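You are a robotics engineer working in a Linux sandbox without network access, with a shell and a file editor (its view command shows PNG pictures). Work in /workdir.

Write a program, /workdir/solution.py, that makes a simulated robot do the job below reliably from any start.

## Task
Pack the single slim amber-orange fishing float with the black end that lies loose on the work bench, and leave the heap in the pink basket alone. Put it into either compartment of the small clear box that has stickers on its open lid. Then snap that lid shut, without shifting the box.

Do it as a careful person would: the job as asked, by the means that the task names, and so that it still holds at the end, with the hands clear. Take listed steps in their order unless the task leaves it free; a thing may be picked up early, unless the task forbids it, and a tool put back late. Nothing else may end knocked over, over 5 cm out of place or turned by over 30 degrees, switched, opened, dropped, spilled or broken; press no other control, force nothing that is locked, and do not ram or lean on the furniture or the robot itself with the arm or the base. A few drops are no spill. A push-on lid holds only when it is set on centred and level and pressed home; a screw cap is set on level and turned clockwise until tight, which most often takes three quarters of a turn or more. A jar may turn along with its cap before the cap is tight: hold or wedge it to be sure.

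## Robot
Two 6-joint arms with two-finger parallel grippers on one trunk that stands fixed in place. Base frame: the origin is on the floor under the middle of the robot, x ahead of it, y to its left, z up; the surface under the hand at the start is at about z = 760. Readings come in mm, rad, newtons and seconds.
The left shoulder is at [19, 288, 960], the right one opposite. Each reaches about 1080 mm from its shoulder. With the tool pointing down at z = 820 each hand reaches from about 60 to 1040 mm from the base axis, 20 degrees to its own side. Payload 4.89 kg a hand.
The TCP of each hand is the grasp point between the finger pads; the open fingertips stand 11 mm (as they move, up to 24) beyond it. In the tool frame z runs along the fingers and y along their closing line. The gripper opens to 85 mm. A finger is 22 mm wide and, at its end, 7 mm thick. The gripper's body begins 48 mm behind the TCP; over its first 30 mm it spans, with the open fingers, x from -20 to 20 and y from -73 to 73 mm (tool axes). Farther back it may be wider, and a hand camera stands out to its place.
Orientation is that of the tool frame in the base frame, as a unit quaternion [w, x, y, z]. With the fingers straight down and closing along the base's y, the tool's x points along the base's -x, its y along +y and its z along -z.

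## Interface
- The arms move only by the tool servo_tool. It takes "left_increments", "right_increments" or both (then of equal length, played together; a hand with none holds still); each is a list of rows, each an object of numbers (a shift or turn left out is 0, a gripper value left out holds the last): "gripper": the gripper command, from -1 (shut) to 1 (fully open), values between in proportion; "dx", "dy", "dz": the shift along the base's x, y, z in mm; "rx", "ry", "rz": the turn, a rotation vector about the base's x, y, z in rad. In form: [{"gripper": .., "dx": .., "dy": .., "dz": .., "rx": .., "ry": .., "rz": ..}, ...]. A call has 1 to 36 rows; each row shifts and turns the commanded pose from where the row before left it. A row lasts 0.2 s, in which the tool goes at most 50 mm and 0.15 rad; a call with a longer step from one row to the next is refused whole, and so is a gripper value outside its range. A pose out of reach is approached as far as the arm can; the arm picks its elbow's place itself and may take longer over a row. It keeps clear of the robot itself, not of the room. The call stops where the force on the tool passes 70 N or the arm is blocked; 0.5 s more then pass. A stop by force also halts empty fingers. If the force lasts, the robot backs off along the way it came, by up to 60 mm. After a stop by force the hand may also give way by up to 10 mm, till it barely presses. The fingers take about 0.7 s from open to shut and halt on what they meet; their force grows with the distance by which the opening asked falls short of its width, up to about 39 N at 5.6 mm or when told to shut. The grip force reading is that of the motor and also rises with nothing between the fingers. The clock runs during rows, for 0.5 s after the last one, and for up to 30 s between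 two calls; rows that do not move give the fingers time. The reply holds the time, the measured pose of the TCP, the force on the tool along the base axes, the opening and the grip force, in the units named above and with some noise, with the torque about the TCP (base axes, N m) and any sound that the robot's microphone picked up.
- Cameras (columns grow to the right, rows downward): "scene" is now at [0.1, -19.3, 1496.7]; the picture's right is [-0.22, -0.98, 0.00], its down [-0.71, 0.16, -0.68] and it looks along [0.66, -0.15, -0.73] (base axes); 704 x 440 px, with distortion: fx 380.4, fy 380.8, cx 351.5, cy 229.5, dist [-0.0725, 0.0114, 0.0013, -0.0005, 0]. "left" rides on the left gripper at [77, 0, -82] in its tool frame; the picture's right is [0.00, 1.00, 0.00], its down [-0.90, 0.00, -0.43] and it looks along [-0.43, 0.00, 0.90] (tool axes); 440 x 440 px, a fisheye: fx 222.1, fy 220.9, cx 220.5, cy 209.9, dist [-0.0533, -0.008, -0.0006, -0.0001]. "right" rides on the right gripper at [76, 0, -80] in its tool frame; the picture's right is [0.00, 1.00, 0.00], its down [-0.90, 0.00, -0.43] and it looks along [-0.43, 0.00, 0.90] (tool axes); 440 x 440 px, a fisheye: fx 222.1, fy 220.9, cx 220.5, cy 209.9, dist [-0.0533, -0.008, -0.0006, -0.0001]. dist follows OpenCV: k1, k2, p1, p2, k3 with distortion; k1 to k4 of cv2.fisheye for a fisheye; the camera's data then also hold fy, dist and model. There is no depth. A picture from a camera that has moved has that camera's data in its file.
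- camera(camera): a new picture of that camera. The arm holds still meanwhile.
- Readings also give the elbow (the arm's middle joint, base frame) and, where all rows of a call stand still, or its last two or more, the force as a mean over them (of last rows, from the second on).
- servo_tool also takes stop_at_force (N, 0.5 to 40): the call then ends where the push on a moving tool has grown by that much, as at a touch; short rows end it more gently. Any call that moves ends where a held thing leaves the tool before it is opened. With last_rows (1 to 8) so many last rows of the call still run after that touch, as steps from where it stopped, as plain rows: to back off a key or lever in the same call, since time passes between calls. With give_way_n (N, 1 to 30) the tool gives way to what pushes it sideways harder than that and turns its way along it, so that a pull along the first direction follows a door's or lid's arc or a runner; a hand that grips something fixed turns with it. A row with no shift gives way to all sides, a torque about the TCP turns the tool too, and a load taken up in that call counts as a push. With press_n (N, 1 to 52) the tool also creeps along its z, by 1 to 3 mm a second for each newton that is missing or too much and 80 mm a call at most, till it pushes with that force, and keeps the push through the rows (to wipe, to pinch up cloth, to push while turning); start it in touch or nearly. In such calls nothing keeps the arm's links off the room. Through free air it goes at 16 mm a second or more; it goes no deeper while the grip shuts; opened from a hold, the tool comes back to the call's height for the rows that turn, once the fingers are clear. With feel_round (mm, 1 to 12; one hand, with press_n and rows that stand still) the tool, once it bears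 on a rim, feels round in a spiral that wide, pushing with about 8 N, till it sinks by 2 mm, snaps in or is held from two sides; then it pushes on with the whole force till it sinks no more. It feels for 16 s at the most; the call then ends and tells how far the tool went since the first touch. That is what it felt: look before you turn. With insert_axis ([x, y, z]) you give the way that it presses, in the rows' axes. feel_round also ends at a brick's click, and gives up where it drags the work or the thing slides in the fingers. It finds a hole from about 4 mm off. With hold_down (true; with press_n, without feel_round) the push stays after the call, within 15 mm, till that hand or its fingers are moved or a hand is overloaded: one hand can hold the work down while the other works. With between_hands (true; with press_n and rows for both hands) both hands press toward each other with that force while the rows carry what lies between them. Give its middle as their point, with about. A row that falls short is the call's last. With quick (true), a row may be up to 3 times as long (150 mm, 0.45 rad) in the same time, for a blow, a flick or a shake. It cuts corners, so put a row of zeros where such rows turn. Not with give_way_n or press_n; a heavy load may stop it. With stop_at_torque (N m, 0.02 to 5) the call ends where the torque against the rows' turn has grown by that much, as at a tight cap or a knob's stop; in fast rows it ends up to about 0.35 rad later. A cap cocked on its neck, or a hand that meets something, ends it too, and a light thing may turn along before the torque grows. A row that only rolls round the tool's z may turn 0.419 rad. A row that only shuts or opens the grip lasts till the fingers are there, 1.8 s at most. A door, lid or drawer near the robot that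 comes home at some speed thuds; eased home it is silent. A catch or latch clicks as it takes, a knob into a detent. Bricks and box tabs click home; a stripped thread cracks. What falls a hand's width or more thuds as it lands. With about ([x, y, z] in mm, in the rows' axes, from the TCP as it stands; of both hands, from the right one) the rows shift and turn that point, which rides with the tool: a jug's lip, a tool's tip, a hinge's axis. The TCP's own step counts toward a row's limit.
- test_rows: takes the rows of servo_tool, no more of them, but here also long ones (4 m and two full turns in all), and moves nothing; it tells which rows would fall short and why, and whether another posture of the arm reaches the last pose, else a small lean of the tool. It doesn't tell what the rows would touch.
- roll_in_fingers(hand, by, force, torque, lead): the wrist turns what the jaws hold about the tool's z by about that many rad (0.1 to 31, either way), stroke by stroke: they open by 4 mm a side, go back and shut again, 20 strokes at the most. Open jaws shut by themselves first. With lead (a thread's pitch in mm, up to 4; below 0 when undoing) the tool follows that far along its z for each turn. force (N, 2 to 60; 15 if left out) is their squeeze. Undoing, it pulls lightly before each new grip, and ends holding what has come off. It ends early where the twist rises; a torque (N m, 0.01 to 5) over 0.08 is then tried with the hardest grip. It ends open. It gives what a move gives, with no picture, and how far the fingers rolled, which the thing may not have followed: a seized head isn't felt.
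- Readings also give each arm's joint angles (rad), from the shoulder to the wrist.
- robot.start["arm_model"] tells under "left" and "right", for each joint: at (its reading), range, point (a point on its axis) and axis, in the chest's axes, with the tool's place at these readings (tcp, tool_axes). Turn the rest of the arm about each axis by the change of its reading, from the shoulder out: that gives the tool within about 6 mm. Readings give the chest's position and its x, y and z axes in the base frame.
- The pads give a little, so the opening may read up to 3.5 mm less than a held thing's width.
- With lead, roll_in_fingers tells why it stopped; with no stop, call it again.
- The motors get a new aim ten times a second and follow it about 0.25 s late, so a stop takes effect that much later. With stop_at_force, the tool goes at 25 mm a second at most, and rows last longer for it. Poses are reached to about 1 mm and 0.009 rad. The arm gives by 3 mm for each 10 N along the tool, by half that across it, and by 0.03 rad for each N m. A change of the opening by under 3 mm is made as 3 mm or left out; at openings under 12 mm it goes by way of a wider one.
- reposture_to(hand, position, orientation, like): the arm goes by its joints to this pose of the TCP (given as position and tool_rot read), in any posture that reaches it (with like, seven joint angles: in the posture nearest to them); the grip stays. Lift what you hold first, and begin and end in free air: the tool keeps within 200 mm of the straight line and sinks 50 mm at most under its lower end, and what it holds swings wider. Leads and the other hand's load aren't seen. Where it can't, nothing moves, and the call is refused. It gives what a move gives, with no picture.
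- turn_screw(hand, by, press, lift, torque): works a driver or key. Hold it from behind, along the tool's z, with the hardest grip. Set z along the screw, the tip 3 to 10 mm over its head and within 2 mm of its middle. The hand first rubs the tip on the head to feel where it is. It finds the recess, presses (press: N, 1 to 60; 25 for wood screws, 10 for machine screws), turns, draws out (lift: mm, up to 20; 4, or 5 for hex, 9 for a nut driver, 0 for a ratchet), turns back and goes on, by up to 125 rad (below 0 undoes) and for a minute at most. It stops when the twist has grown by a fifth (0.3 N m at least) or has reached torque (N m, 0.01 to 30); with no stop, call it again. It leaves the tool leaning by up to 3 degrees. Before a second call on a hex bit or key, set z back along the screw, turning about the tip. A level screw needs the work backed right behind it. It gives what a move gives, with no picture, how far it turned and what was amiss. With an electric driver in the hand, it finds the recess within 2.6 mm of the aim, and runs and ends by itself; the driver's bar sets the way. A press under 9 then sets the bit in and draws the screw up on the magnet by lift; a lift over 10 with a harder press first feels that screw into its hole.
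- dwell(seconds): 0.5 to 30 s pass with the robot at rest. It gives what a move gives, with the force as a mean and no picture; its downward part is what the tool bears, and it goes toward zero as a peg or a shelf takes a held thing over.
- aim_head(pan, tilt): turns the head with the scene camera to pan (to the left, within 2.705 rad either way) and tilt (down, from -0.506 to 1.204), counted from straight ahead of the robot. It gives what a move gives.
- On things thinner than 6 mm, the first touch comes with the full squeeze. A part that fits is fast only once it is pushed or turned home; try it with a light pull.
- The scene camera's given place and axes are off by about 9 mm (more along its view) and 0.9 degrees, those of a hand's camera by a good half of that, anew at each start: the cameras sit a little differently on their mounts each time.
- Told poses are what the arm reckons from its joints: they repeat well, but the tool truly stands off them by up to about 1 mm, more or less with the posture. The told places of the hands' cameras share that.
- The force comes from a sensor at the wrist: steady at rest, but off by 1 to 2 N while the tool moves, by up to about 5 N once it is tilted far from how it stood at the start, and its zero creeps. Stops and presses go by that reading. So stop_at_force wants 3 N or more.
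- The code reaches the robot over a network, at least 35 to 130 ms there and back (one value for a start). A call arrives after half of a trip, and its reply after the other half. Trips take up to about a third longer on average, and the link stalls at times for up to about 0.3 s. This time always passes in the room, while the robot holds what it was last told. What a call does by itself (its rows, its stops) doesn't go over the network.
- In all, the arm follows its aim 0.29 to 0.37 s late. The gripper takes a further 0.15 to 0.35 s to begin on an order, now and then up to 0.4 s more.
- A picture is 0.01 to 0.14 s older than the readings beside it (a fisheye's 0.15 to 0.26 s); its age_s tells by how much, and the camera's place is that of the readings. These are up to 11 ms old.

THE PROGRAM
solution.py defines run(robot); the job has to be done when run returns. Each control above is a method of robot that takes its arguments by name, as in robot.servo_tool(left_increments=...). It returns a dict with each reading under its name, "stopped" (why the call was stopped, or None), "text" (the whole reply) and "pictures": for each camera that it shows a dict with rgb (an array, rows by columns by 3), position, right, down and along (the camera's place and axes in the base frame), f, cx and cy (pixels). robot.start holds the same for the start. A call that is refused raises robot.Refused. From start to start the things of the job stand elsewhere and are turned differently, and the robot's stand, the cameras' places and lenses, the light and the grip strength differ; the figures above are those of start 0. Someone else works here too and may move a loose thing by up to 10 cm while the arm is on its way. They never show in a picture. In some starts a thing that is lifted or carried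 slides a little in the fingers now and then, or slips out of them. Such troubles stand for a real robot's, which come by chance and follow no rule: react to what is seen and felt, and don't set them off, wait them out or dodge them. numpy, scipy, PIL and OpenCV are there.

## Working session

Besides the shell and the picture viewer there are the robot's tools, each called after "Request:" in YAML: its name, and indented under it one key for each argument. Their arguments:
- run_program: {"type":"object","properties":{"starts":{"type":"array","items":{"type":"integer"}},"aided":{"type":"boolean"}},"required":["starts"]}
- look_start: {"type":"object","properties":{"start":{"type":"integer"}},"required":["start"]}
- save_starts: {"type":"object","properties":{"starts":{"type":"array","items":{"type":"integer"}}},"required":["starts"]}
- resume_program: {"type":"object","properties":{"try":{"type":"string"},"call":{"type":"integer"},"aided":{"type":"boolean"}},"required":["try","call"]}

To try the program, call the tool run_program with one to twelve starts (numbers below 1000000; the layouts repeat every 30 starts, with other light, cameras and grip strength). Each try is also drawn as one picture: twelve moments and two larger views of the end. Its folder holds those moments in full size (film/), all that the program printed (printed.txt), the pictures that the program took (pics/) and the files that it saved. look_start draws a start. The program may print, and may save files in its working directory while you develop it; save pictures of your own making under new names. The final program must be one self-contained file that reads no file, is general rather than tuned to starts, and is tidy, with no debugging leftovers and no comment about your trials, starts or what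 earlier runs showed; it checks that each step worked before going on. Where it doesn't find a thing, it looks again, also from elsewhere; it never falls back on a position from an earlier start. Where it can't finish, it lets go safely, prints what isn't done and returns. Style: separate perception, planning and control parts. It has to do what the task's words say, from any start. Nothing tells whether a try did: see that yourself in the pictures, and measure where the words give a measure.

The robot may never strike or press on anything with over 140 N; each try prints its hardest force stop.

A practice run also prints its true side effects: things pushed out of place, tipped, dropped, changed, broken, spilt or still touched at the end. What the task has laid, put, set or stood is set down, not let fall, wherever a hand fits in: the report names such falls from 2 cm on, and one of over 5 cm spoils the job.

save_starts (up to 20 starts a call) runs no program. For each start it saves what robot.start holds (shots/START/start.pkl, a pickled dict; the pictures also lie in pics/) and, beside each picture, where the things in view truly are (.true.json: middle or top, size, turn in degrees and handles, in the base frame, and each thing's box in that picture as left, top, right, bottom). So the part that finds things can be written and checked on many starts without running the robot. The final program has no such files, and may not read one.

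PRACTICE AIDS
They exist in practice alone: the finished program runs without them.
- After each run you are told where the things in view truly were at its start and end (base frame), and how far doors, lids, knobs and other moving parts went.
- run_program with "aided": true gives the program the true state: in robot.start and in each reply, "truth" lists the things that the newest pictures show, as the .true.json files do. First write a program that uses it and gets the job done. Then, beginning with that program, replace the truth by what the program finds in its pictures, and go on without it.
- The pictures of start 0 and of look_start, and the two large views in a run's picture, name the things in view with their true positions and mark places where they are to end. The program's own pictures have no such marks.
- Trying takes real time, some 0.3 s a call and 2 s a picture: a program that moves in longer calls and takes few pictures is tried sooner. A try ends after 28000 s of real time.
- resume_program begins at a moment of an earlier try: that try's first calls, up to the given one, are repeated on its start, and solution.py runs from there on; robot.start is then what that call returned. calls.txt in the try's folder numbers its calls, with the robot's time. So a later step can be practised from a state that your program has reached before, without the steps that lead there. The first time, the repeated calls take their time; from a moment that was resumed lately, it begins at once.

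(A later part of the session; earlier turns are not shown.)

```bash
cd /workdir && wc -l src/*.py && cat src/a_model.py src/c_plan.py
```

```text
  164 src/a_model.py
  395 src/b_perc.py
  334 src/c_plan.py
  559 src/d_ctrl.py
 1452 total
"""Pack the loose amber float into the stickered box and snap its lid shut.

The head camera finds the float, the box and the basket roughly; the hand
cameras measure them closely.  The float is carried low and set down in a
compartment.  The lid's hinge is stiffer than the light box's hold on the
bench, so the lid is pinched at a corner and turned about its hinge until it
leans well forward, and only then pushed down and pressed home.

Lengths are in mm, angles in rad, forces in N, all in the base frame.
"""
from dataclasses import dataclass, replace
from itertools import product

import cv2
import numpy as np
from scipy.spatial.transform import Rotation

# =============================================================================
# Shapes of the things and of the hand
# =============================================================================

SIDES = ("left", "right")
UP = np.array([0.0, 0.0, 1.0])

BENCH_Z = 760.0
WORK_AREA = (330.0, 1000.0, -620.0, 560.0)      # x from, x to, y from, y to

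FLOAT_RADIUS = 4.6
FLOAT_BODY_AREA = 205.0     # the amber part, seen from above

# Box frame: x along the hinge, y towards it, z up from the bench.
RIM_X, RIM_Y, RIM_Z = 62.2, 43.3, 30.0
BOX_FLOOR = 3.3
DIVIDER_X = 2.0
HINGE_Y = 46.0
LID_RADIUS = 90.0           # from the hinge to the lid's free edge
LID_DEPTH = 6.4             # from the lid's rim to its outer face
LID_OPEN = np.radians(120.0)

BASKET_FOOT, BASKET_TOP = 30.0, 135.0           # above the bench
BASKET_FLARE = 35.0

TIP = 24.0                  # nearly shut fingertips beyond the TCP
FULL_GAP = 85.0


class Failure(Exception):
    """A step of the job could not be done."""


def wrap(angle):
    return (angle + np.pi) % (2 * np.pi) - np.pi


def unit(vector):
    return vector / np.maximum(np.linalg.norm(vector, axis=-1, keepdims=True), 1e-9)


def turn(vector):
    return Rotation.from_rotvec(vector).as_matrix()


def heading(angle):
    return np.array([np.cos(angle), np.sin(angle), 0.0])


def pointing_down(yaw):
    """Tool axes with the fingers down; the hand camera looks towards `yaw`."""
    return turn(UP * yaw) @ np.diag([-1.0, 1.0, -1.0])


@dataclass(frozen=True)
class Pose:
    position: np.ndarray
    axes: np.ndarray

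    @classmethod
    def at_tips(cls, tips, axes):
        return cls(tips - TIP * axes[:, 2], axes)

    @property
    def tips(self):
        return self.position + TIP * self.axes[:, 2]

    def shifted(self, by):
        return Pose(self.position + by, self.axes)

    def backed(self, distance):
        return self.shifted(-distance * self.axes[:, 2])

    def at_height(self, z):
        return self.shifted(UP * (z - self.position[2]))


@dataclass(frozen=True)
class Box:
    x: float
    y: float
    z: float
    yaw: float
    lid: float

    @property
    def origin(self):
        return np.array([self.x, self.y, self.z])

    @property
    def axes(self):
        return turn(UP * self.yaw)

    @property
    def hinge(self):
        return self.on_body([0.0, HINGE_Y, RIM_Z])

    @property
    def lid_axes(self):
        """Along the hinge, from it to the free edge, and out of the outer face."""
        c, s = np.cos(self.lid), np.sin(self.lid)
        return self.axes @ np.array([[1, 0, 0], [0, -c, s], [0, s, c]])

    def on_body(self, points):
        return self.origin + np.asarray(points) @ self.axes.T

    def on_lid(self, points):
        return self.hinge + np.asarray(points) @ self.lid_axes.T

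    def to_body(self, points):
        return (np.asarray(points) - self.origin) @ self.axes

    def to_lid(self, points):
        return (np.asarray(points) - self.hinge) @ self.lid_axes


@dataclass(frozen=True)
class Float:
    middle: np.ndarray      # of its amber body
    yaw: float


def on_bench(point):
    """The middle of a float that lies on the bench under a point."""
    return np.array([point[0], point[1], BENCH_Z + FLOAT_RADIUS])


def hand_parts(gap):
    """The hand as convex parts, each given by its corners in the tool frame."""
    half = gap / 2
    tip = TIP - 13.0 * (gap / FULL_GAP) ** 2.5

    def prism(outline, x_from, x_to):
        return np.array([(x, y, z) for x in (x_from, x_to) for y, z in outline])

    finger = [(half, tip), (half + 7.5, tip), (half + 17, tip - 38), (half, tip - 38)]
    link = [(half, tip - 38), (half + 17, tip - 38), (half + 32, tip - 48),
            (68, -65), (68, -92), (10, -92)]
    parts = []
    for sign in (1, -1):
        parts.append(prism([(sign * y, z) for y, z in finger], -11, 11))
        parts.append(prism([(sign * y, z) for y, z in link], -20, 20))
    parts.append(prism([(-42, -62), (42, -62), (42, -240), (-42, -240)], -42, 42))
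    parts.append(prism([(-25, -68), (25, -68), (25, -115), (-25, -115)], 42, 100))
    return parts


# =============================================================================
# Planning
# =============================================================================

TRAVEL_Z = BENCH_Z + 185.0          # the fingertips pass over lid and basket
CARRY_HEIGHT = RIM_Z + 12.0         # of the fingertips; a slipped float falls no farther
PARKED = {"left": (380.0, 570.0, 1080.0), "right": (380.0, -570.0, 1080.0)}
PINCH_RADIUS = LID_RADIUS - 18.0
PUSH_RADIUS = LID_RADIUS - 5.0
LID_GIVE = 1.5                      # the pinched lid runs ahead in the pads by so much
PUSH_FROM = np.radians(63.0)        # below this angle a push holds the box down


def yaw_of(axes):
    return np.arctan2(-axes[1, 0], -axes[0, 0])


def blend(start, end, spin, via=(), step=20.0, turn_step=0.1):
    """Poses from start to end by way of some positions, spinning about the vertical."""
    corners = np.array([start.position, *via, end.position])
    lengths = np.concatenate([[0], np.cumsum(np.linalg.norm(np.diff(corners, axis=0), axis=1) + 1e-6)])
    rest = Rotation.from_matrix(turn(-UP * spin) @ end.axes @ start.axes.T).as_rotvec()
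    count = int(max(lengths[-1] / step, (abs(spin) + np.linalg.norm(rest)) / turn_step)) + 1
    shares = np.linspace(0, 1, count + 1)[1:]
    positions = np.stack([np.interp(shares * lengths[-1], lengths, c) for c in corners.T], axis=1)
    axes = turn(np.outer(shares, UP * spin)) @ turn(np.outer(shares, rest)) @ start.axes
    return [Pose(p, a) for p, a in zip(positions, axes)]


class Reach:
    """What one arm can reach in the posture that it starts in."""

    MAX_STRETCH = 0.985

    def __init__(self, start, side):
        model = start["arm_model"][side]
        joints = [i for i, (low, high) in enumerate(model["range"]) if high > low]
        chest, chest_axes = np.array(start["chest position"]), np.array(start["chest axes"])
        points = chest + np.array(model["point"])[joints] @ chest_axes
        across, along_wrist = np.array(model["axis"])[[joints[1], joints[4]]] @ chest_axes
        tcp = chest + np.array(model["tcp"]) @ chest_axes
        tool_z = np.array(model["tool_axes"])[2] @ chest_axes
        self.base = np.array([*points[0, :2], points[1, 2]])
        self.hand_length = (tcp - points[4]) @ tool_z
        wrist = tcp - self.hand_length * tool_z
        self.side_offset = (wrist - self.base) @ across
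        self.wrist_length = abs((wrist - points[3]) @ along_wrist)
        self.arm_length = np.linalg.norm(np.cross(np.diff(points[1:4], axis=0), across), axis=1).sum()
        self.max_roll = model["range"][joints[5]][1] - 0.08

    def posture(self, poses):
        """For each pose the arm's stretch (1 is straight) and the wrist's roll."""
        axes = np.array([pose.axes for pose in poses])
        tool_x, tool_z = axes[..., 0], axes[..., 2]
        wrist = np.array([pose.position for pose in poses]) - self.hand_length * tool_z - self.base
        distance = np.maximum(np.hypot(wrist[:, 0], wrist[:, 1]), abs(self.side_offset))
        bearing = np.arctan2(wrist[:, 1], wrist[:, 0]) - np.arcsin(self.side_offset / distance)
        across = np.stack([-np.sin(bearing), np.cos(bearing), 0 * bearing], axis=1)
        outward = unit(np.cross(tool_z, across))
        stretch = np.linalg.norm(np.cross(wrist - self.wrist_length * outward, across), axis=1)
        roll = np.arctan2((np.cross(outward, tool_x) * tool_z).sum(axis=1), -(outward * tool_x).sum(axis=1))
        return stretch / self.arm_length, roll

    def allows(self, poses):
        stretch, roll = self.posture(poses)
        return stretch.max() < self.MAX_STRETCH and abs(np.unwrap(roll)).max() < self.max_roll

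    def strain(self, poses):
        """A cost that grows near the ends of the arm's reach and of the wrist's roll."""
        stretch, roll = self.posture(poses)
        return 60 * max(0.0, stretch.max() - 0.94) + 3 * max(0.0, abs(roll).max() - 2.6)

    def route(self, start, end, **options):
        """Poses from start to end, the way round that the wrist's range allows."""
        spin = wrap(yaw_of(end.axes) - yaw_of(start.axes))
        poses = blend(start, end, spin, **options)
        if abs(np.unwrap(self.posture([start] + poses)[1])[-1]) > np.pi:
            poses = blend(start, end, spin - np.copysign(2 * np.pi, spin), **options)
        return poses


def hand_points(gap):
    points = []
    for part in hand_parts(gap):
        shares = np.linspace(0, 1, 13)[:, None, None, None]
        points.append((part[:, None] * shares + part * (1 - shares)).reshape(-1, 3))
    points = np.concatenate(points)
    return points[np.unique(np.floor(points / 5.0), axis=0, return_index=True)[1]]


def distance_to_block(points, low, high):
    beyond = np.maximum(np.array(low) - points, points - np.array(high))
    return np.linalg.norm(np.maximum(beyond, 0), axis=-1) + np.minimum(beyond.max(axis=-1), 0)


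class Obstacles:
    """The box, its lid and the basket, as far as the hand could meet them."""

    WALLS = [((x - 1, -RIM_Y, 0), (x + 1, RIM_Y, RIM_Z)) for x in (-RIM_X, DIVIDER_X, RIM_X)] + [
        ((-RIM_X, y - 1, 0), (RIM_X, y + 1, RIM_Z)) for y in (-RIM_Y, RIM_Y)]
    LID = ((-RIM_X - 1, 0, 0), (RIM_X + 1, LID_RADIUS + 3, LID_DEPTH))
    FAR = 60.0

    def __init__(self, box, basket):
        self.box, self.basket = box, basket

    def from_basket(self, points):
        if self.basket is None:
            return np.full(points.shape[:-1], self.FAR)
        edges = np.roll(self.basket, -1, axis=0) - self.basket
        normals = unit(edges @ np.array([[0, -1], [1, 0]]))
        normals *= np.sign(((self.basket - self.basket.mean(axis=0)) * normals).sum(axis=1))[:, None]
        beside = (points[..., :2] @ normals.T - (self.basket * normals).sum(axis=1)).max(axis=-1)
        above = points[..., 2] - BENCH_Z - BASKET_TOP
        taper = np.interp(-above, (20.0, BASKET_TOP - BASKET_FOOT), (0.0, 0.6 * BASKET_FLARE))
        return np.maximum(beside + taper, above)

    def clearance(self, poses, shape, box=True):
        """The least room round a hand's shape (tool frame points) over these poses."""
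        points = np.concatenate([pose.position + shape @ pose.axes.T for pose in poses])
        points = points[points[:, 2] < BENCH_Z + BASKET_TOP + self.FAR]
        room = self.from_basket(points).min(initial=self.FAR)
        if box:
            near = points[np.linalg.norm(points - self.box.hinge, axis=1) < 115 + self.FAR]
            room = distance_to_block(self.box.to_lid(near), *self.LID).min(initial=room)
            low = self.box.to_body(near[near[:, 2] < self.box.z + RIM_Z + 20])
            for wall in self.WALLS:
                room = distance_to_block(low, *wall).min(initial=room)
        return float(room)


def tightness(room):
    """A cost that grows as the room round the hand shrinks."""
    return max(0.0, 18.0 - room) ** 2 / 30


def viewing_pose(reach, target, yaw, z):
    """A pose in reach whose camera looks down on the target, or None."""
    inward = unit((reach.base - target) * (1, 1, 0))
    for pull, twist in product((0, 40, 80, 120), (0, 0.35, -0.35)):
        position = target + 50 * heading(yaw + twist) + pull * inward
        pose = Pose(position, pointing_down(yaw + twist)).at_height(z)
        if reach.allows([pose]):
            return pose
    return None


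@dataclass(frozen=True)
class Grasp:
    pose: Pose          # fingertips just over the surface
    lean: float         # about the closing line
    gap: float
    offset: float       # of the float's middle along the tool's x
    cost: float

    @property
    def lift(self):
        """The first way up: straight off the surface, then back along the fingers."""
        raised = self.pose.shifted(5 * UP)
        return [raised, raised.backed((CARRY_HEIGHT - 6) / np.cos(self.lean))]


def holding_pose(middle, yaw, lean, offset):
    """The pose in which the pads' low ends hold a level float that has this middle."""
    axes = pointing_down(yaw) @ turn([0, lean, 0])
    tips = middle + offset * heading(yaw) + UP * (11 * abs(np.sin(lean)) + 1.0 - FLOAT_RADIUS)
    return Pose.at_tips(tips, axes)


def plan_grasp(reach, obstacles, thing):
    """The roomiest and most upright way to take the float across its body, or None."""
    best = None
    for gap, gap_cost in ((30.0, 0.0), (17.0, 1.5)):
        shape = hand_points(gap)
        for flip, lean, twist in product((0, np.pi), (0, 0.17, -0.17, 0.33, -0.33, 0.5, -0.5), (0, 0.3, -0.3)):
            cost = gap_cost + 8 * abs(lean) + 8 * abs(twist)
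            if best and cost >= best.cost:
                continue
            offset = -15 * np.sin(lean)
            pose = holding_pose(thing.middle, thing.yaw + flip + twist, lean, offset)
            way = [pose.backed(d) for d in (0, 15, 30, 50, 75, 100, 130)]
            if not reach.allows(way):
                continue
            room = obstacles.clearance([p.shifted(2 * UP) for p in way], shape)
            cost += tightness(room) + reach.strain(way)
            if room > 2.0 and (best is None or cost < best.cost):
                best = Grasp(pose, lean, gap, offset, cost)
    return best


@dataclass(frozen=True)
class Spot:
    """A place on the box's floor, and the hand's turn and lean there."""
    x: float
    y: float
    turn: float
    lean: float

    def pose(self, box, offset):
        middle = box.on_body([self.x, self.y, BOX_FLOOR + FLOAT_RADIUS])
        return holding_pose(middle, box.yaw + np.pi / 2 + self.turn, self.lean, offset)


def over(pose):
    return pose.shifted(UP * (CARRY_HEIGHT - BOX_FLOOR))


def plan_spot(reach, obstacles, held_lean, offset):
    """The best spot of the two compartments for this arm to set the float down, or None."""
    shape, best, least = hand_points(15.0), None, np.inf
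    middles = ((DIVIDER_X - RIM_X) / 2, (DIVIDER_X + RIM_X) / 2)
    leans = sorted({held_lean, held_lean / 2, 0.0}, key=abs, reverse=True)
    for lean, flip, twist, y, x in product(leans, (0, np.pi), (0, 0.25, -0.25), (-2.0, -9.0), middles):
        cost = 6 * abs(lean - held_lean) + 0.2 * flip + 2 * abs(twist) + 0.05 * abs(y)
        spot = Spot(x, y, flip + twist, lean)
        pose = spot.pose(obstacles.box, offset)
        way = [pose, over(pose), pose.at_height(TRAVEL_Z - 60), pose.at_height(TRAVEL_Z)]
        if cost < least and reach.allows(way):
            room = obstacles.clearance(way, shape)
            cost += tightness(room) + reach.strain(way)
            if room > 3.0 and cost < least:
                best, least = spot, cost
    return best


def plan_carry(reach, obstacles, start, end):
    """A short, low way round the lid; failing that, a way over it."""
    level = start.tips + np.outer((-32, -22, 22, 32), heading(yaw_of(start.axes)))
    shape = np.concatenate([hand_points(10.0), (level - start.position) @ start.axes])
    box, z = obstacles.box, start.position[2]
    wanted = min(7.0, obstacles.clearance([start, end], shape) - 1.0)

    def backing_out(direction):
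        return blend(start, start.shifted(60 * heading(direction)), 0.0, step=15.0)

    lead = [start]
    if obstacles.clearance(lead, shape) < 30:
        leads = [way for way in map(backing_out, np.arange(12) * np.pi / 6) if reach.allows(way)]
        lead = max(leads + [lead], key=lambda way: obstacles.clearance(way, shape)
                   + 0.2 * obstacles.clearance(way[-1:], shape))
    first = lead[-1]

    # Of two ways round, the one towards the basket is the surer to stay over the bench.
    inland = box.origin[:2] if obstacles.basket is None else obstacles.basket.mean(axis=0)

    def length(via):
        corners = np.array([first.position, *via, end.position])
        outermost = np.linalg.norm(corners[:, :2] - inland, axis=1).max()
        return np.linalg.norm(np.diff(corners, axis=0), axis=1).sum() + 2 * outermost + 30 * len(via)

    ring = [box.on_body([x, y, z - box.z]) for x, y in product((-180, -125, 0, 125, 180), (-110, 0, 90, 160))]
    ring = [p for p in ring if obstacles.clearance([Pose(p, end.axes)], shape[shape[:, 2] > -40]) > wanted]
    for via in sorted([()] + [(p,) for p in ring] + list(product(ring, ring)), key=length)[:120]:
        poses = reach.route(first, end, via=via, step=15.0)
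        if reach.allows(poses) and obstacles.clearance(poses, shape) > wanted:
            return lead + poses
    high, above = first.backed(TRAVEL_Z - z), end.at_height(TRAVEL_Z)
    return lead + reach.route(first, high) + reach.route(high, above) + reach.route(above, end)


def plan_relay(reaches, obstacles, thing):
    """A free place on the bench between the float and the box that both arms reach."""
    shape = hand_points(30.0)
    for share in np.arange(0.2, 0.9, 0.1):
        middle = thing.middle + share * (obstacles.box.origin - thing.middle) * (1, 1, 0)
        pose = holding_pose(middle, 0.0, 0.0, 0.0)
        way = [pose, pose.at_height(TRAVEL_Z)]
        if all(reach.allows(way) for reach in reaches) and obstacles.clearance(way, shape) > 18:
            return middle
    return None


@dataclass(frozen=True)
class Pinch:
    """A hold on a corner of the lid, with the hand in the lid's plane."""
    corner: float       # which end of the hinge
    facing: float       # 1: the camera is over the lid's middle
    lean: float         # outward, in the lid's plane
    until: float        # the lid angle at which the hand lets go

    def pose(self, box, angle):
        lid = replace(box, lid=angle)
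        along, out, _ = lid.lid_axes.T
        z = -np.cos(self.lean) * out - self.corner * np.sin(self.lean) * along
        x = self.facing * (-self.corner * np.cos(self.lean) * along + np.sin(self.lean) * out)
        corner = lid.on_lid([self.corner * (RIM_X - 6.0), LID_RADIUS, LID_DEPTH / 2 - 0.2])
        return Pose.at_tips(corner + (LID_RADIUS - PINCH_RADIUS) * z, np.stack([x, np.cross(z, x), z], axis=1))

    def swing(self, box, step=np.radians(3.0)):
        shares = np.linspace(0, 1, int(abs(box.lid - self.until) / step) + 2)
        poses = [self.pose(box, box.lid + share * (self.until - box.lid)) for share in shares]
        return [pose.shifted(share * LID_GIVE * box.axes[:, 1]) for pose, share in zip(poses, shares)]

    def way(self, box):
        swing = self.swing(box, np.radians(10.0))
        return [swing[0].backed(d) for d in (75, 45, 20)] + swing + [swing[-1].backed(d) for d in (20, 45)]


def plan_pinches(reach, obstacles):
    """(cost, pinch) for the ways in which this arm can turn the lid forward, best first."""
    shape, options = hand_points(24.0), []
    for corner, facing, lean, until in product((1, -1), (1, -1), (0, 0.25, -0.25, 0.5), (50, 58)):
        pinch = Pinch(corner, facing, lean, np.radians(until))
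        way = pinch.way(obstacles.box)
        if reach.allows(way) and reach.allows([way[0].at_height(max(TRAVEL_Z, way[0].position[2]))]):
            room = obstacles.clearance(way, shape, box=False)
            cost = tightness(room - 10) + reach.strain(way) + 3 * abs(lean) + 3 * (facing < 0) + 0.1 * (until - 50)
            if room > 5.0:
                options.append((cost, pinch))
    return sorted(options, key=lambda option: option[0])


def push_way(box, quarter):
    """Shut fingertips follow the lid's outer face down; `quarter` turns the hand by right angles."""
    axes = pointing_down(box.yaw + quarter * np.pi / 2)
    behind = (11.0 if quarter % 2 else 7.5) * box.axes[:, 1]
    angles = np.arange(PUSH_FROM + np.radians(8.0), np.radians(-4.0), -np.radians(2.0))
    way = [Pose.at_tips(replace(box, lid=a).on_lid([0, PUSH_RADIUS, LID_DEPTH]) + behind, axes) for a in angles]
    return [way[0].shifted(25 * UP)] + way


def plan_push(reach, obstacles, yaw):
    """The hand's turn, in right angles from the hinge, for pushing the lid down, or None."""
    shape, options = hand_points(0.0), []
    for quarter in range(4):
        way = push_way(obstacles.box, quarter)
        way = [way[0].at_height(TRAVEL_Z)] + way[::3] + [way[-1].at_height(TRAVEL_Z)]
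        room = obstacles.clearance(way, shape, box=False)
        if reach.allows(way) and room > 5.0:
            spin = abs(wrap(yaw_of(way[0].axes) - yaw))
            options.append((tightness(room - 10) + reach.strain(way) + 0.2 * spin + 2 * (quarter == 3), quarter))
    return min(options)[1] if options else None
```

```bash
cd /workdir && cat src/d_ctrl.py
```

```text
# =============================================================================
# Control
# =============================================================================

class Retry(Exception):
    """Something is not as expected; the step is worth doing again."""


class Link:
    """The robot, its newest readings and the sounds that it has heard."""

    def __init__(self, robot):
        self.robot = robot
        self.readings = dict(robot.start)
        self.sounds = []

    def call(self, control, **arguments):
        try:
            reply = getattr(self.robot, control)(**arguments)
        except self.robot.Refused as refusal:
            raise Failure(f"the robot refused {control}: {refusal}") from refusal
        self.readings.update(reply)
        if reply.get("heard"):
            self.sounds.append(str(reply["heard"]))
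        return reply

    def picture(self, camera):
        return self.call("camera", camera=camera)["pictures"][camera]


class Hand:
    MAX_ROWS = 36
    MAX_TURN = 0.14

    def __init__(self, link, side):
        self.link, self.side = link, side
        self.reach = Reach(link.robot.start, side)

    @property
    def pose(self):
        w, x, y, z = self.link.readings[f"{self.side}_tool_rot"]
        position = np.array(self.link.readings[f"{self.side}_position"], float)
        return Pose(position, Rotation.from_quat([x, y, z, w]).as_matrix())

    @property
    def gap(self):
        return self.link.readings[f"{self.side}_finger_gap"]

    def _rows(self, poses, step):
        rows, last = [], self.pose
        for pose in poses:
            shift = pose.position - last.position
            spin = Rotation.from_matrix(pose.axes @ last.axes.T).as_rotvec()
            count = int(max(np.linalg.norm(shift) / step, np.linalg.norm(spin) / self.MAX_TURN)) + 1
            values = np.concatenate([shift, spin]) / count
            rows += [dict(zip(("dx", "dy", "dz", "rx", "ry", "rz"), map(float, values)))] * count
            last = pose
        return rows

    def _servo(self, rows, **options):
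        """Play rows; gives the reason of a stop, or None."""
        for first in range(0, len(rows), self.MAX_ROWS):
            part = {f"{self.side}_increments": rows[first:first + self.MAX_ROWS]}
            stopped = self.link.call("servo_tool", **part, **options)["stopped"]
            if stopped:
                return stopped
        return None

    def feel(self, poses, force, step=4.0):
        """Move gently along poses; True where a touch or a loss ended the move."""
        return self._servo(self._rows(poses, step), stop_at_force=force) is not None

    def move(self, poses, step=46.0):
        """Move along poses through free air and come to rest."""
        stopped = self._servo(self._rows(poses, step) + [{"dz": 0.0}] * 2)
        if stopped or np.linalg.norm(self.pose.position - poses[-1].position) > 6.0:
            raise Retry(f"the {self.side} hand did not get to its place ({stopped or 'fell short'})")

    def lift(self, height):
        self._servo(self._rows([self.pose.shifted(height * UP)], 15.0))

    def way_to(self, goal):
        """Poses up to a safe height, across, and down to the goal."""
        start = self.pose
        high, above = (p.at_height(max(p.position[2], TRAVEL_Z)) for p in (start, goal))
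        across = self.reach.route(high, above, step=45.0, turn_step=0.135)
        rise = [high] if high.position[2] > start.position[2] + 1 else []
        return rise + across + [goal]

    def travel(self, goal):
        self.move(self.way_to(goal))

    def can_follow(self, poses):
        """The robot's own word on whether it can take these poses without meeting itself."""
        picked = [poses[i] for i in np.unique(np.linspace(0, len(poses) - 1, 16).astype(int))]
        rows, last = [], self.pose
        for pose in picked:
            spin = Rotation.from_matrix(pose.axes @ last.axes.T).as_rotvec()
            values = np.concatenate([pose.position - last.position, spin])
            rows.append(dict(zip(("dx", "dy", "dz", "rx", "ry", "rz"), map(float, values))))
            last = pose
        return "fall short" not in self.link.call("test_rows", **{f"{self.side}_increments": rows})["text"]

    def grip(self, gap):
        self._servo([{"gripper": float(np.clip(2 * gap / FULL_GAP - 1, -1, 1))}])

    def press_harder(self):
        """Aim slowly a little deeper, which adds some 4 N; gives the push."""
        self._servo([{"dz": -0.3}] * 4)
        return self.link.readings[f"{self.side}_contact_force"][2]

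    def park(self):
        self.travel(Pose(np.array(PARKED[self.side]), pointing_down(0.0)))


class Job:
    ATTEMPTS = 8

    def __init__(self, robot):
        self.link = Link(robot)
        self.hands = {side: Hand(self.link, side) for side in SIDES}
        self.hand = None            # the working hand; the other one is parked
        self.tracker = BoxTracker()
        self.calibrated = set()     # the hands whose cameras have measured the box
        self.box_in_doubt = False
        self.basket = None
        self.head_error = np.zeros(3)
        self.float_guess = None
        self.held = None            # the Grasp while the float is in the hand
        self.open_steps = ["the float is not in the box", "the lid is not snapped shut"]

    @property
    def box(self):
        return self.tracker.box

    @property
    def obstacles(self):
        return Obstacles(self.box, None if self.basket is None else self.basket + self.head_error[:2])

    def run(self):
        self.persist(self.find_box)
        self.persist(self.pack_float)
        self.open_steps.pop(0)
        self.persist(self.close_lid)
        self.open_steps.pop(0)

    def persist(self, step):
        """Repeat a step until it reports itself done."""
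        for _ in range(self.ATTEMPTS):
            try:
                if step():
                    return
            except Retry as reason:
                print(f"Trying again: {reason}.")
        raise Failure("too many attempts")

    def use(self, side):
        if self.hand is not None and self.hand.side != side:
            self.hand.park()
        self.hand = self.hands[side]

    def nearest_side(self, point):
        return min(SIDES, key=lambda side: np.linalg.norm((self.hands[side].reach.base - point)[:2]))

    # ---- looking ------------------------------------------------------------

    def hand_view(self):
        view = View(self.link.picture(self.hand.side), self.hand.pose, self.hand.gap)
        view.mount = self.tracker.mount(self.hand.side)
        return view

    def head_views(self):
        for hand in self.hands.values():
            hand.park()
        for pan, tilt in ((0.0, 0.85), (0.35, 0.95), (-0.35, 0.95)):
            self.link.call("aim_head", pan=pan, tilt=tilt)
            yield View(self.link.picture("scene"))

    def view_of(self, target, yaw, z=TRAVEL_Z):
        """A picture by the working hand from above the target, or None if out of reach."""
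        pose = viewing_pose(self.hand.reach, target, yaw, z)
        if pose is None:
            return None
        self.hand.travel(pose)
        if self.held is None and self.hand.gap < FULL_GAP - 10:
            self.hand.grip(FULL_GAP)
        return self.hand_view()

    def sweep_views(self):
        """Pictures by the hands from above the whole work area."""
        for side, y in (("left", 230.0), ("left", 0.0), ("right", -230.0)):
            self.use(side)
            for x, yaw in ((520.0, 0.0), (720.0, 0.0), (620.0, 1.6 * (1 if side == "right" else -1))):
                view = self.view_of(np.array([x, y, BENCH_Z]), yaw, TRAVEL_Z + 80)
                if view is not None:
                    yield view

    def find_box(self):
        """Find the box with the stickers, and on the way the basket and the float."""
        for view in self.head_views():
            if self.basket is None:
                self.basket = find_basket(view)
            floats = self.loose(find_floats(view, WORK_AREA, 2.0))
            self.float_guess = floats[0].middle if floats else self.float_guess
            for rough in search_boxes(view, WORK_AREA, 2.5, count=2):
                self.tracker.restart(rough)
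                self.use(self.carrying_side(floats[0]) if floats else self.nearest_side(rough.origin))
                if self.inspect_box(known=False):
                    error = self.box.origin - rough.origin
                    self.head_error = error * (np.linalg.norm(error) < 50)
                    return True
        for view in self.sweep_views():
            self.tracker.restart(search_boxes(view, area_around(view.position, 220), 2.0)[0])
            if self.recognise_box(view) and self.inspect_box():
                return True
        raise Failure("the box with the stickers was not found")

    def recognise_box(self, view):
        """Search a picture afresh for the box; its stickers tell it from other boxes."""
        found = find_stickered_box(view, area_around(self.box.origin, 130), self.box.lid)
        if found is None:
            return False
        self.tracker.restart(found)
        return self.tracker.update(view, self.hand.side) and sticker_match(view, self.box) > 0.5

    def inspect_box(self, known=True):
        """Measure the box from several sides, which also calibrates the hand's camera."""
        wanted = 1 if self.hand.side in self.calibrated else 3
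        stations = [(0.0, 0.0), (np.pi / 2, 60.0), (np.pi, 0.0)]
        stations.sort(key=lambda s: s[0] * (1 if wrap(yaw_of(self.hand.pose.axes) - self.box.yaw - np.pi / 2) < 0 else -1))
        good = 0
        for angle, rise in stations + [(-np.pi / 2, 60.0)]:
            view = self.view_of(self.box.on_body([0, 15, 0]), self.box.yaw + angle, TRAVEL_Z + rise)
            if view is None:
                continue
            if known and self.tracker.update(view, self.hand.side):
                good += 1
            elif self.recognise_box(view):
                known, good = True, 1
            if good >= wanted:
                self.calibrated.add(self.hand.side)
                return True
        return good > 0

    def confirm_box(self):
        if not self.inspect_box():
            self.find_box()
        self.box_in_doubt = False

    def check_box(self, view):
        """Where a picture has the box's place in plain sight, the box has to be there."""
        in_sight = edge_visibility(view, self.box)[1].sum() >= 45
        if in_sight and not self.tracker.update(view, self.hand.side):
            self.box_in_doubt = True
            raise Retry("the box is not where it was")

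    def loose(self, floats):
        """Those of the floats that are not of the basket's heap."""
        return [f for f in floats if self.obstacles.from_basket(f.middle + BASKET_TOP * 0.9 * UP) > -10]

    def look_for_float(self, guess):
        """Look down on a place from several sides for the float."""
        if viewing_pose(self.hand.reach, guess, 0.0, TRAVEL_Z) is None:
            self.use(self.nearest_side(guess))
        yaw = yaw_of(self.hand.pose.axes)
        for spin in (0.0, 1.6, -1.6):
            view = self.view_of(guess, yaw + spin)
            floats = self.loose(find_floats(view, area_around(guess, 150), 0.7)) if view else []
            if floats and np.linalg.norm(floats[0].middle - guess) < 45:
                return floats[0], view
            if floats:
                guess = floats[0].middle
        return None

    def float_guesses(self):
        if self.float_guess is not None:
            yield self.float_guess
        for view in self.head_views():
            yield from (f.middle + self.head_error for f in self.loose(find_floats(view, WORK_AREA, 2.0))[:2])
        yield self.box.on_body([0, 60, FLOAT_RADIUS])
        for view in self.sweep_views():
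            yield from (f.middle for f in self.loose(find_floats(view, area_around(view.position, 260), 1.0))[:1])

    def locate_float(self):
        for guess in self.float_guesses():
            sighting = self.look_for_float(guess)
            if sighting:
                thing, view = sighting
                if np.all(abs(self.box.to_body(thing.middle)[:2]) < (RIM_X + 15, RIM_Y + 15)):
                    thing = self.with_height(thing, view)
                self.float_guess = on_bench(thing.middle)
                return thing
        raise Failure("the float was not found")

    def with_height(self, thing, view):
        """In or on the box the float's height is not known; a second picture gives it."""
        front = self.box.on_body([0, -40, 0])
        for aside in sorted((-60, 60), key=lambda d: -np.linalg.norm((front + d * self.box.axes[:, 0] - view.position)[:2])):
            other = self.view_of(front + aside * self.box.axes[:, 0], self.box.yaw + np.pi / 2)
            floats = find_floats(other, area_around(thing.middle, 70), 0.7) if other else []
            if floats:
                sights = [(v.position + v.mount[:3] @ v.axes, f.middle) for v, f in ((view, thing), (other, floats[0]))]
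                return Float(cross_sights(*sights), thing.yaw)
        return Float(thing.middle + BOX_FLOOR * UP, thing.yaw)

    # ---- the float ----------------------------------------------------------

    def is_packed(self, thing):
        x, y, z = self.box.to_body(thing.middle)
        return abs(x) < RIM_X and abs(y) < RIM_Y and z < BOX_FLOOR + FLOAT_RADIUS + 7

    def carrying_side(self, thing):
        """The hand that can best take the float and, if possible, also put it in the box."""
        def cost(side):
            reach = self.hands[side].reach
            grasp = plan_grasp(reach, self.obstacles, thing)
            if grasp is None:
                return 1000 + np.linalg.norm(reach.base - thing.middle)
            delivers = plan_spot(reach, self.obstacles, 0.0, 0.0) is not None
            busy = self.hand is not None and self.hand.side == side
            return grasp.cost + 100 * (not delivers) - 3 * busy + 2 * (side != self.nearest_side(self.box.origin))
        return min(SIDES, key=cost)

    def pack_float(self):
        """One round of fetching the float; True once it is seen lying in a compartment."""
        if self.box_in_doubt:
            self.confirm_box()
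        if self.held is None:
            thing = self.locate_float()
            if self.is_packed(thing):
                return True
            self.use(self.carrying_side(thing))
            if self.hand.side not in self.calibrated:
                self.confirm_box()
            self.pick(thing)
        self.deliver()
        return self.is_packed(self.locate_float())

    def pick(self, thing):
        hand = self.hand
        grasp = plan_grasp(hand.reach, self.obstacles, thing)
        if grasp is None:
            raise Retry("there is no room to take the float")
        hand.travel(grasp.pose.backed((TRAVEL_Z - grasp.pose.position[2]) / np.cos(grasp.lean)))
        hand.grip(grasp.gap)
        hand.move([grasp.pose.backed(45)], step=25.0)
        try:
            pose = self.aim_at_float(grasp, thing)
            hand.move([pose.backed(45), pose.backed(14)], step=15.0)
            self.touch_down(pose)
            hand.grip(0.0)
            if not 6.5 < hand.gap < 12.5:
                hand.grip(grasp.gap)
                raise Retry("the fingers did not close on the float")
        except Retry:
            hand.move([hand.pose.backed(100)], step=25.0)
            raise
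        self.held = replace(grasp, pose=hand.pose)
        self.carry(self.held.lift)

    def aim_at_float(self, grasp, thing):
        """The grasp's pose, corrected by a last close picture."""
        view = self.hand_view()
        self.check_box(view)
        floats = find_floats(view, area_around(thing.middle, 130), 0.6, thing.middle[2])
        if not floats:
            raise Retry("the float is no longer under the hand")
        shift, spin = floats[0].middle - thing.middle, wrap(2 * (floats[0].yaw - thing.yaw)) / 2
        if np.linalg.norm(shift) > 7 or abs(spin) > 0.2:
            self.float_guess = floats[0].middle
            raise Retry("the float has moved")
        return holding_pose(floats[0].middle, yaw_of(grasp.pose.axes) + spin, grasp.lean, grasp.offset)

    def touch_down(self, pose, early=5.0):
        """Lower the fingertips onto the surface under a pose, then ease off it."""
        way = [pose.shifted(5 * UP), pose.shifted(-5 * UP)]
        for _ in range(2):
            touched = self.hand.feel(way, force=4.0, step=2.0)
            if self.hand.pose.position[2] < pose.position[2] + early:
                if touched:
                    self.hand.lift(1.5)
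                return
            way = way[1:]
        raise Retry("the hand met something above the surface")

    def check_hold(self):
        """The held float's place along the tool's x; looks at the box as well."""
        view = self.hand_view()
        offset = find_held_float(view, self.hand.pose)
        if offset is None:
            self.hand.grip(0.0)
        if self.hand.gap < 5.0:
            self.held = None
            self.float_guess = on_bench(self.hand.pose.tips)
            raise Retry("the float slipped out of the fingers")
        self.check_box(view)
        return self.held.offset if offset is None else offset

    def carry(self, poses):
        try:
            self.hand.move(poses, step=25.0)
        except Retry:
            self.link.call("dwell", seconds=1.0)
            self.check_hold()
            raise

    def deliver(self):
        """Take the held float into a compartment, or to where the other hand can fetch it."""
        hand = self.hand
        offset = self.check_hold()
        spot = plan_spot(hand.reach, self.obstacles, self.held.lean, offset)
        if spot is None:
            self.relay()
            return
        goal = over(spot.pose(self.box, offset))
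        low = hand.pose.position[2] < TRAVEL_Z - 60
        way = plan_carry(hand.reach, self.obstacles, hand.pose, goal) if low else hand.way_to(goal)
        halt = next(i for i, p in enumerate(way) if np.linalg.norm(p.position - goal.position) < 120)
        for leg in (way[:halt], way[halt:]) if halt > 3 else (way,):
            self.carry(leg)
            offset = self.check_hold()
        pose = spot.pose(self.box, offset)
        self.carry([over(pose)])
        self.tracker.touched()
        self.set_down(pose)

    def relay(self):
        reaches = [hand.reach for hand in self.hands.values()]
        middle = plan_relay(reaches, self.obstacles, Float(self.float_guess, 0.0))
        if middle is None:
            raise Failure("no hand reaches both the float and the box")
        pose = holding_pose(middle, yaw_of(self.hand.pose.axes), self.held.lean, self.held.offset)
        self.carry(plan_carry(self.hand.reach, self.obstacles, self.hand.pose, over(pose)))
        self.set_down(pose)

    def set_down(self, pose):
        try:
            self.touch_down(pose, early=19.0)
        except Retry:
            self.hand.lift(40.0)
            self.box_in_doubt = True
            raise
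        self.hand.grip(15.0)
        self.held = None
        self.float_guess = on_bench(pose.tips)
        self.hand.move([self.hand.pose.shifted(50 * UP)], step=10.0)

    # ---- the lid ------------------------------------------------------------

    def close_lid(self):
        """One round of closing the lid; True once it has snapped shut."""
        if self.box.lid > PUSH_FROM:
            self.use(self.pinching_side())
        self.confirm_box()
        if self.box.lid > PUSH_FROM:
            self.turn_lid()
        return self.snap_lid()

    def pinching_side(self):
        def cost(side):
            options = plan_pinches(self.hands[side].reach, self.obstacles)
            return (options[0][0] if options else 1000) + 1.0 * (side != self.hand.side)
        return min(SIDES, key=cost)

    def choose_pinch(self):
        for _, pinch in plan_pinches(self.hand.reach, self.obstacles)[:8]:
            way = pinch.way(self.box)
            if self.hand.can_follow(self.hand.way_to(way[0])[::4] + way):
                return pinch
        raise Failure("the hand cannot turn the lid")

    def turn_lid(self):
        hand, pinch = self.hand, self.choose_pinch()
        hand.travel(pinch.pose(self.box, self.box.lid).backed(75))
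        hand.grip(24.0)
        try:
            for distance in (40.0, 0.0):
                goal = pinch.pose(self.box, self.box.lid).backed(distance)
                hand.move([goal.backed(30), goal], step=12.0)
                if not self.tracker.update(self.hand_view(), hand.side):
                    raise Retry("the lid is not where it was")
            hand.move([pinch.pose(self.box, self.box.lid)])
            hand.grip(13.0)
            hand.grip(0.0)
            swing = pinch.swing(self.box)
            self.tracker.touched()
            if not 3.0 < hand.gap < 10.0:
                raise Retry("the fingers did not close on the lid")
            stopped = hand.feel(swing[1:], force=20.0)
            reached = self.box.lid_axes[:, 2] @ hand.pose.axes[:, 1]
            turned = np.arccos(min(1.0, abs(reached)))
            self.tracker.touched(lid=self.box.lid - turned)
            if stopped:
                raise Retry("the lid's turn was stopped")
        finally:
            hand.grip(24.0)
            hand.move([hand.pose.backed(45)], step=12.0)
        if not self.tracker.update(self.hand_view(), hand.side) or self.box.lid > PUSH_FROM:
            raise Retry("the lid did not follow the hand")

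    def snap_lid(self):
        quarter = plan_push(self.hand.reach, self.obstacles, yaw_of(self.hand.pose.axes))
        if quarter is None:
            self.use(next(side for side in SIDES if side != self.hand.side))
            raise Retry("this hand cannot push the lid")
        hand, way = self.hand, push_way(self.box, quarter)
        hand.travel(way[0].at_height(TRAVEL_Z))
        hand.grip(0.0)
        hand.move(way[:2], step=20.0)
        self.link.sounds.clear()
        try:
            touched = hand.feel(way[2:], force=4.0)
            self.tracker.touched(lid=0.0)
            if not touched or self.height_over_lid() > 8.0:
                raise Retry("the lid did not come to rest on its catch")
            for _ in range(22):
                if self.clicked() or hand.press_harder() > 50.0:
                    break
        finally:
            hand.lift(35.0)
        return self.lid_is_shut(way[-1])

    def clicked(self):
        return any("click" in sound for sound in self.link.sounds)

    def height_over_lid(self):
        """How far the fingertips are above the top of a shut lid."""
        return self.hand.pose.tips[2] - (self.box.z + RIM_Z + LID_DEPTH)

    def lid_is_shut(self, pressed):
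        """Whether the lid has stayed down at its front edge, by a light touch."""
        touched = self.hand.feel([pressed.shifted(18 * UP), pressed], force=3.5, step=2.0)
        height = self.height_over_lid()
        self.hand.lift(25.0)
        self.report = (height, self.clicked(), touched)
        return touched and -3.0 < height < (3.5 if self.clicked() else 2.2)

    # ---- the end ------------------------------------------------------------

    def clear_hands(self):
        """Set down what is still held, and lift the working hand clear."""
        hand = self.hand
        if hand is None:
            return
        if self.held is not None:
            hand.feel([hand.pose.at_height(BENCH_Z + TIP - 2)], force=4.0)
            hand.grip(15.0)
        hand.lift(max(0.0, TRAVEL_Z + 40 - hand.pose.position[2]))


def run(robot):
    job = Job(robot)
    try:
        job.run()
        print("Done: the float is in the box and the lid is snapped shut.")
    except (Failure, Retry) as reason:
        print(f"Not done: {' and '.join(job.open_steps)} ({reason}).")
    finally:
        job.clear_hands()
```

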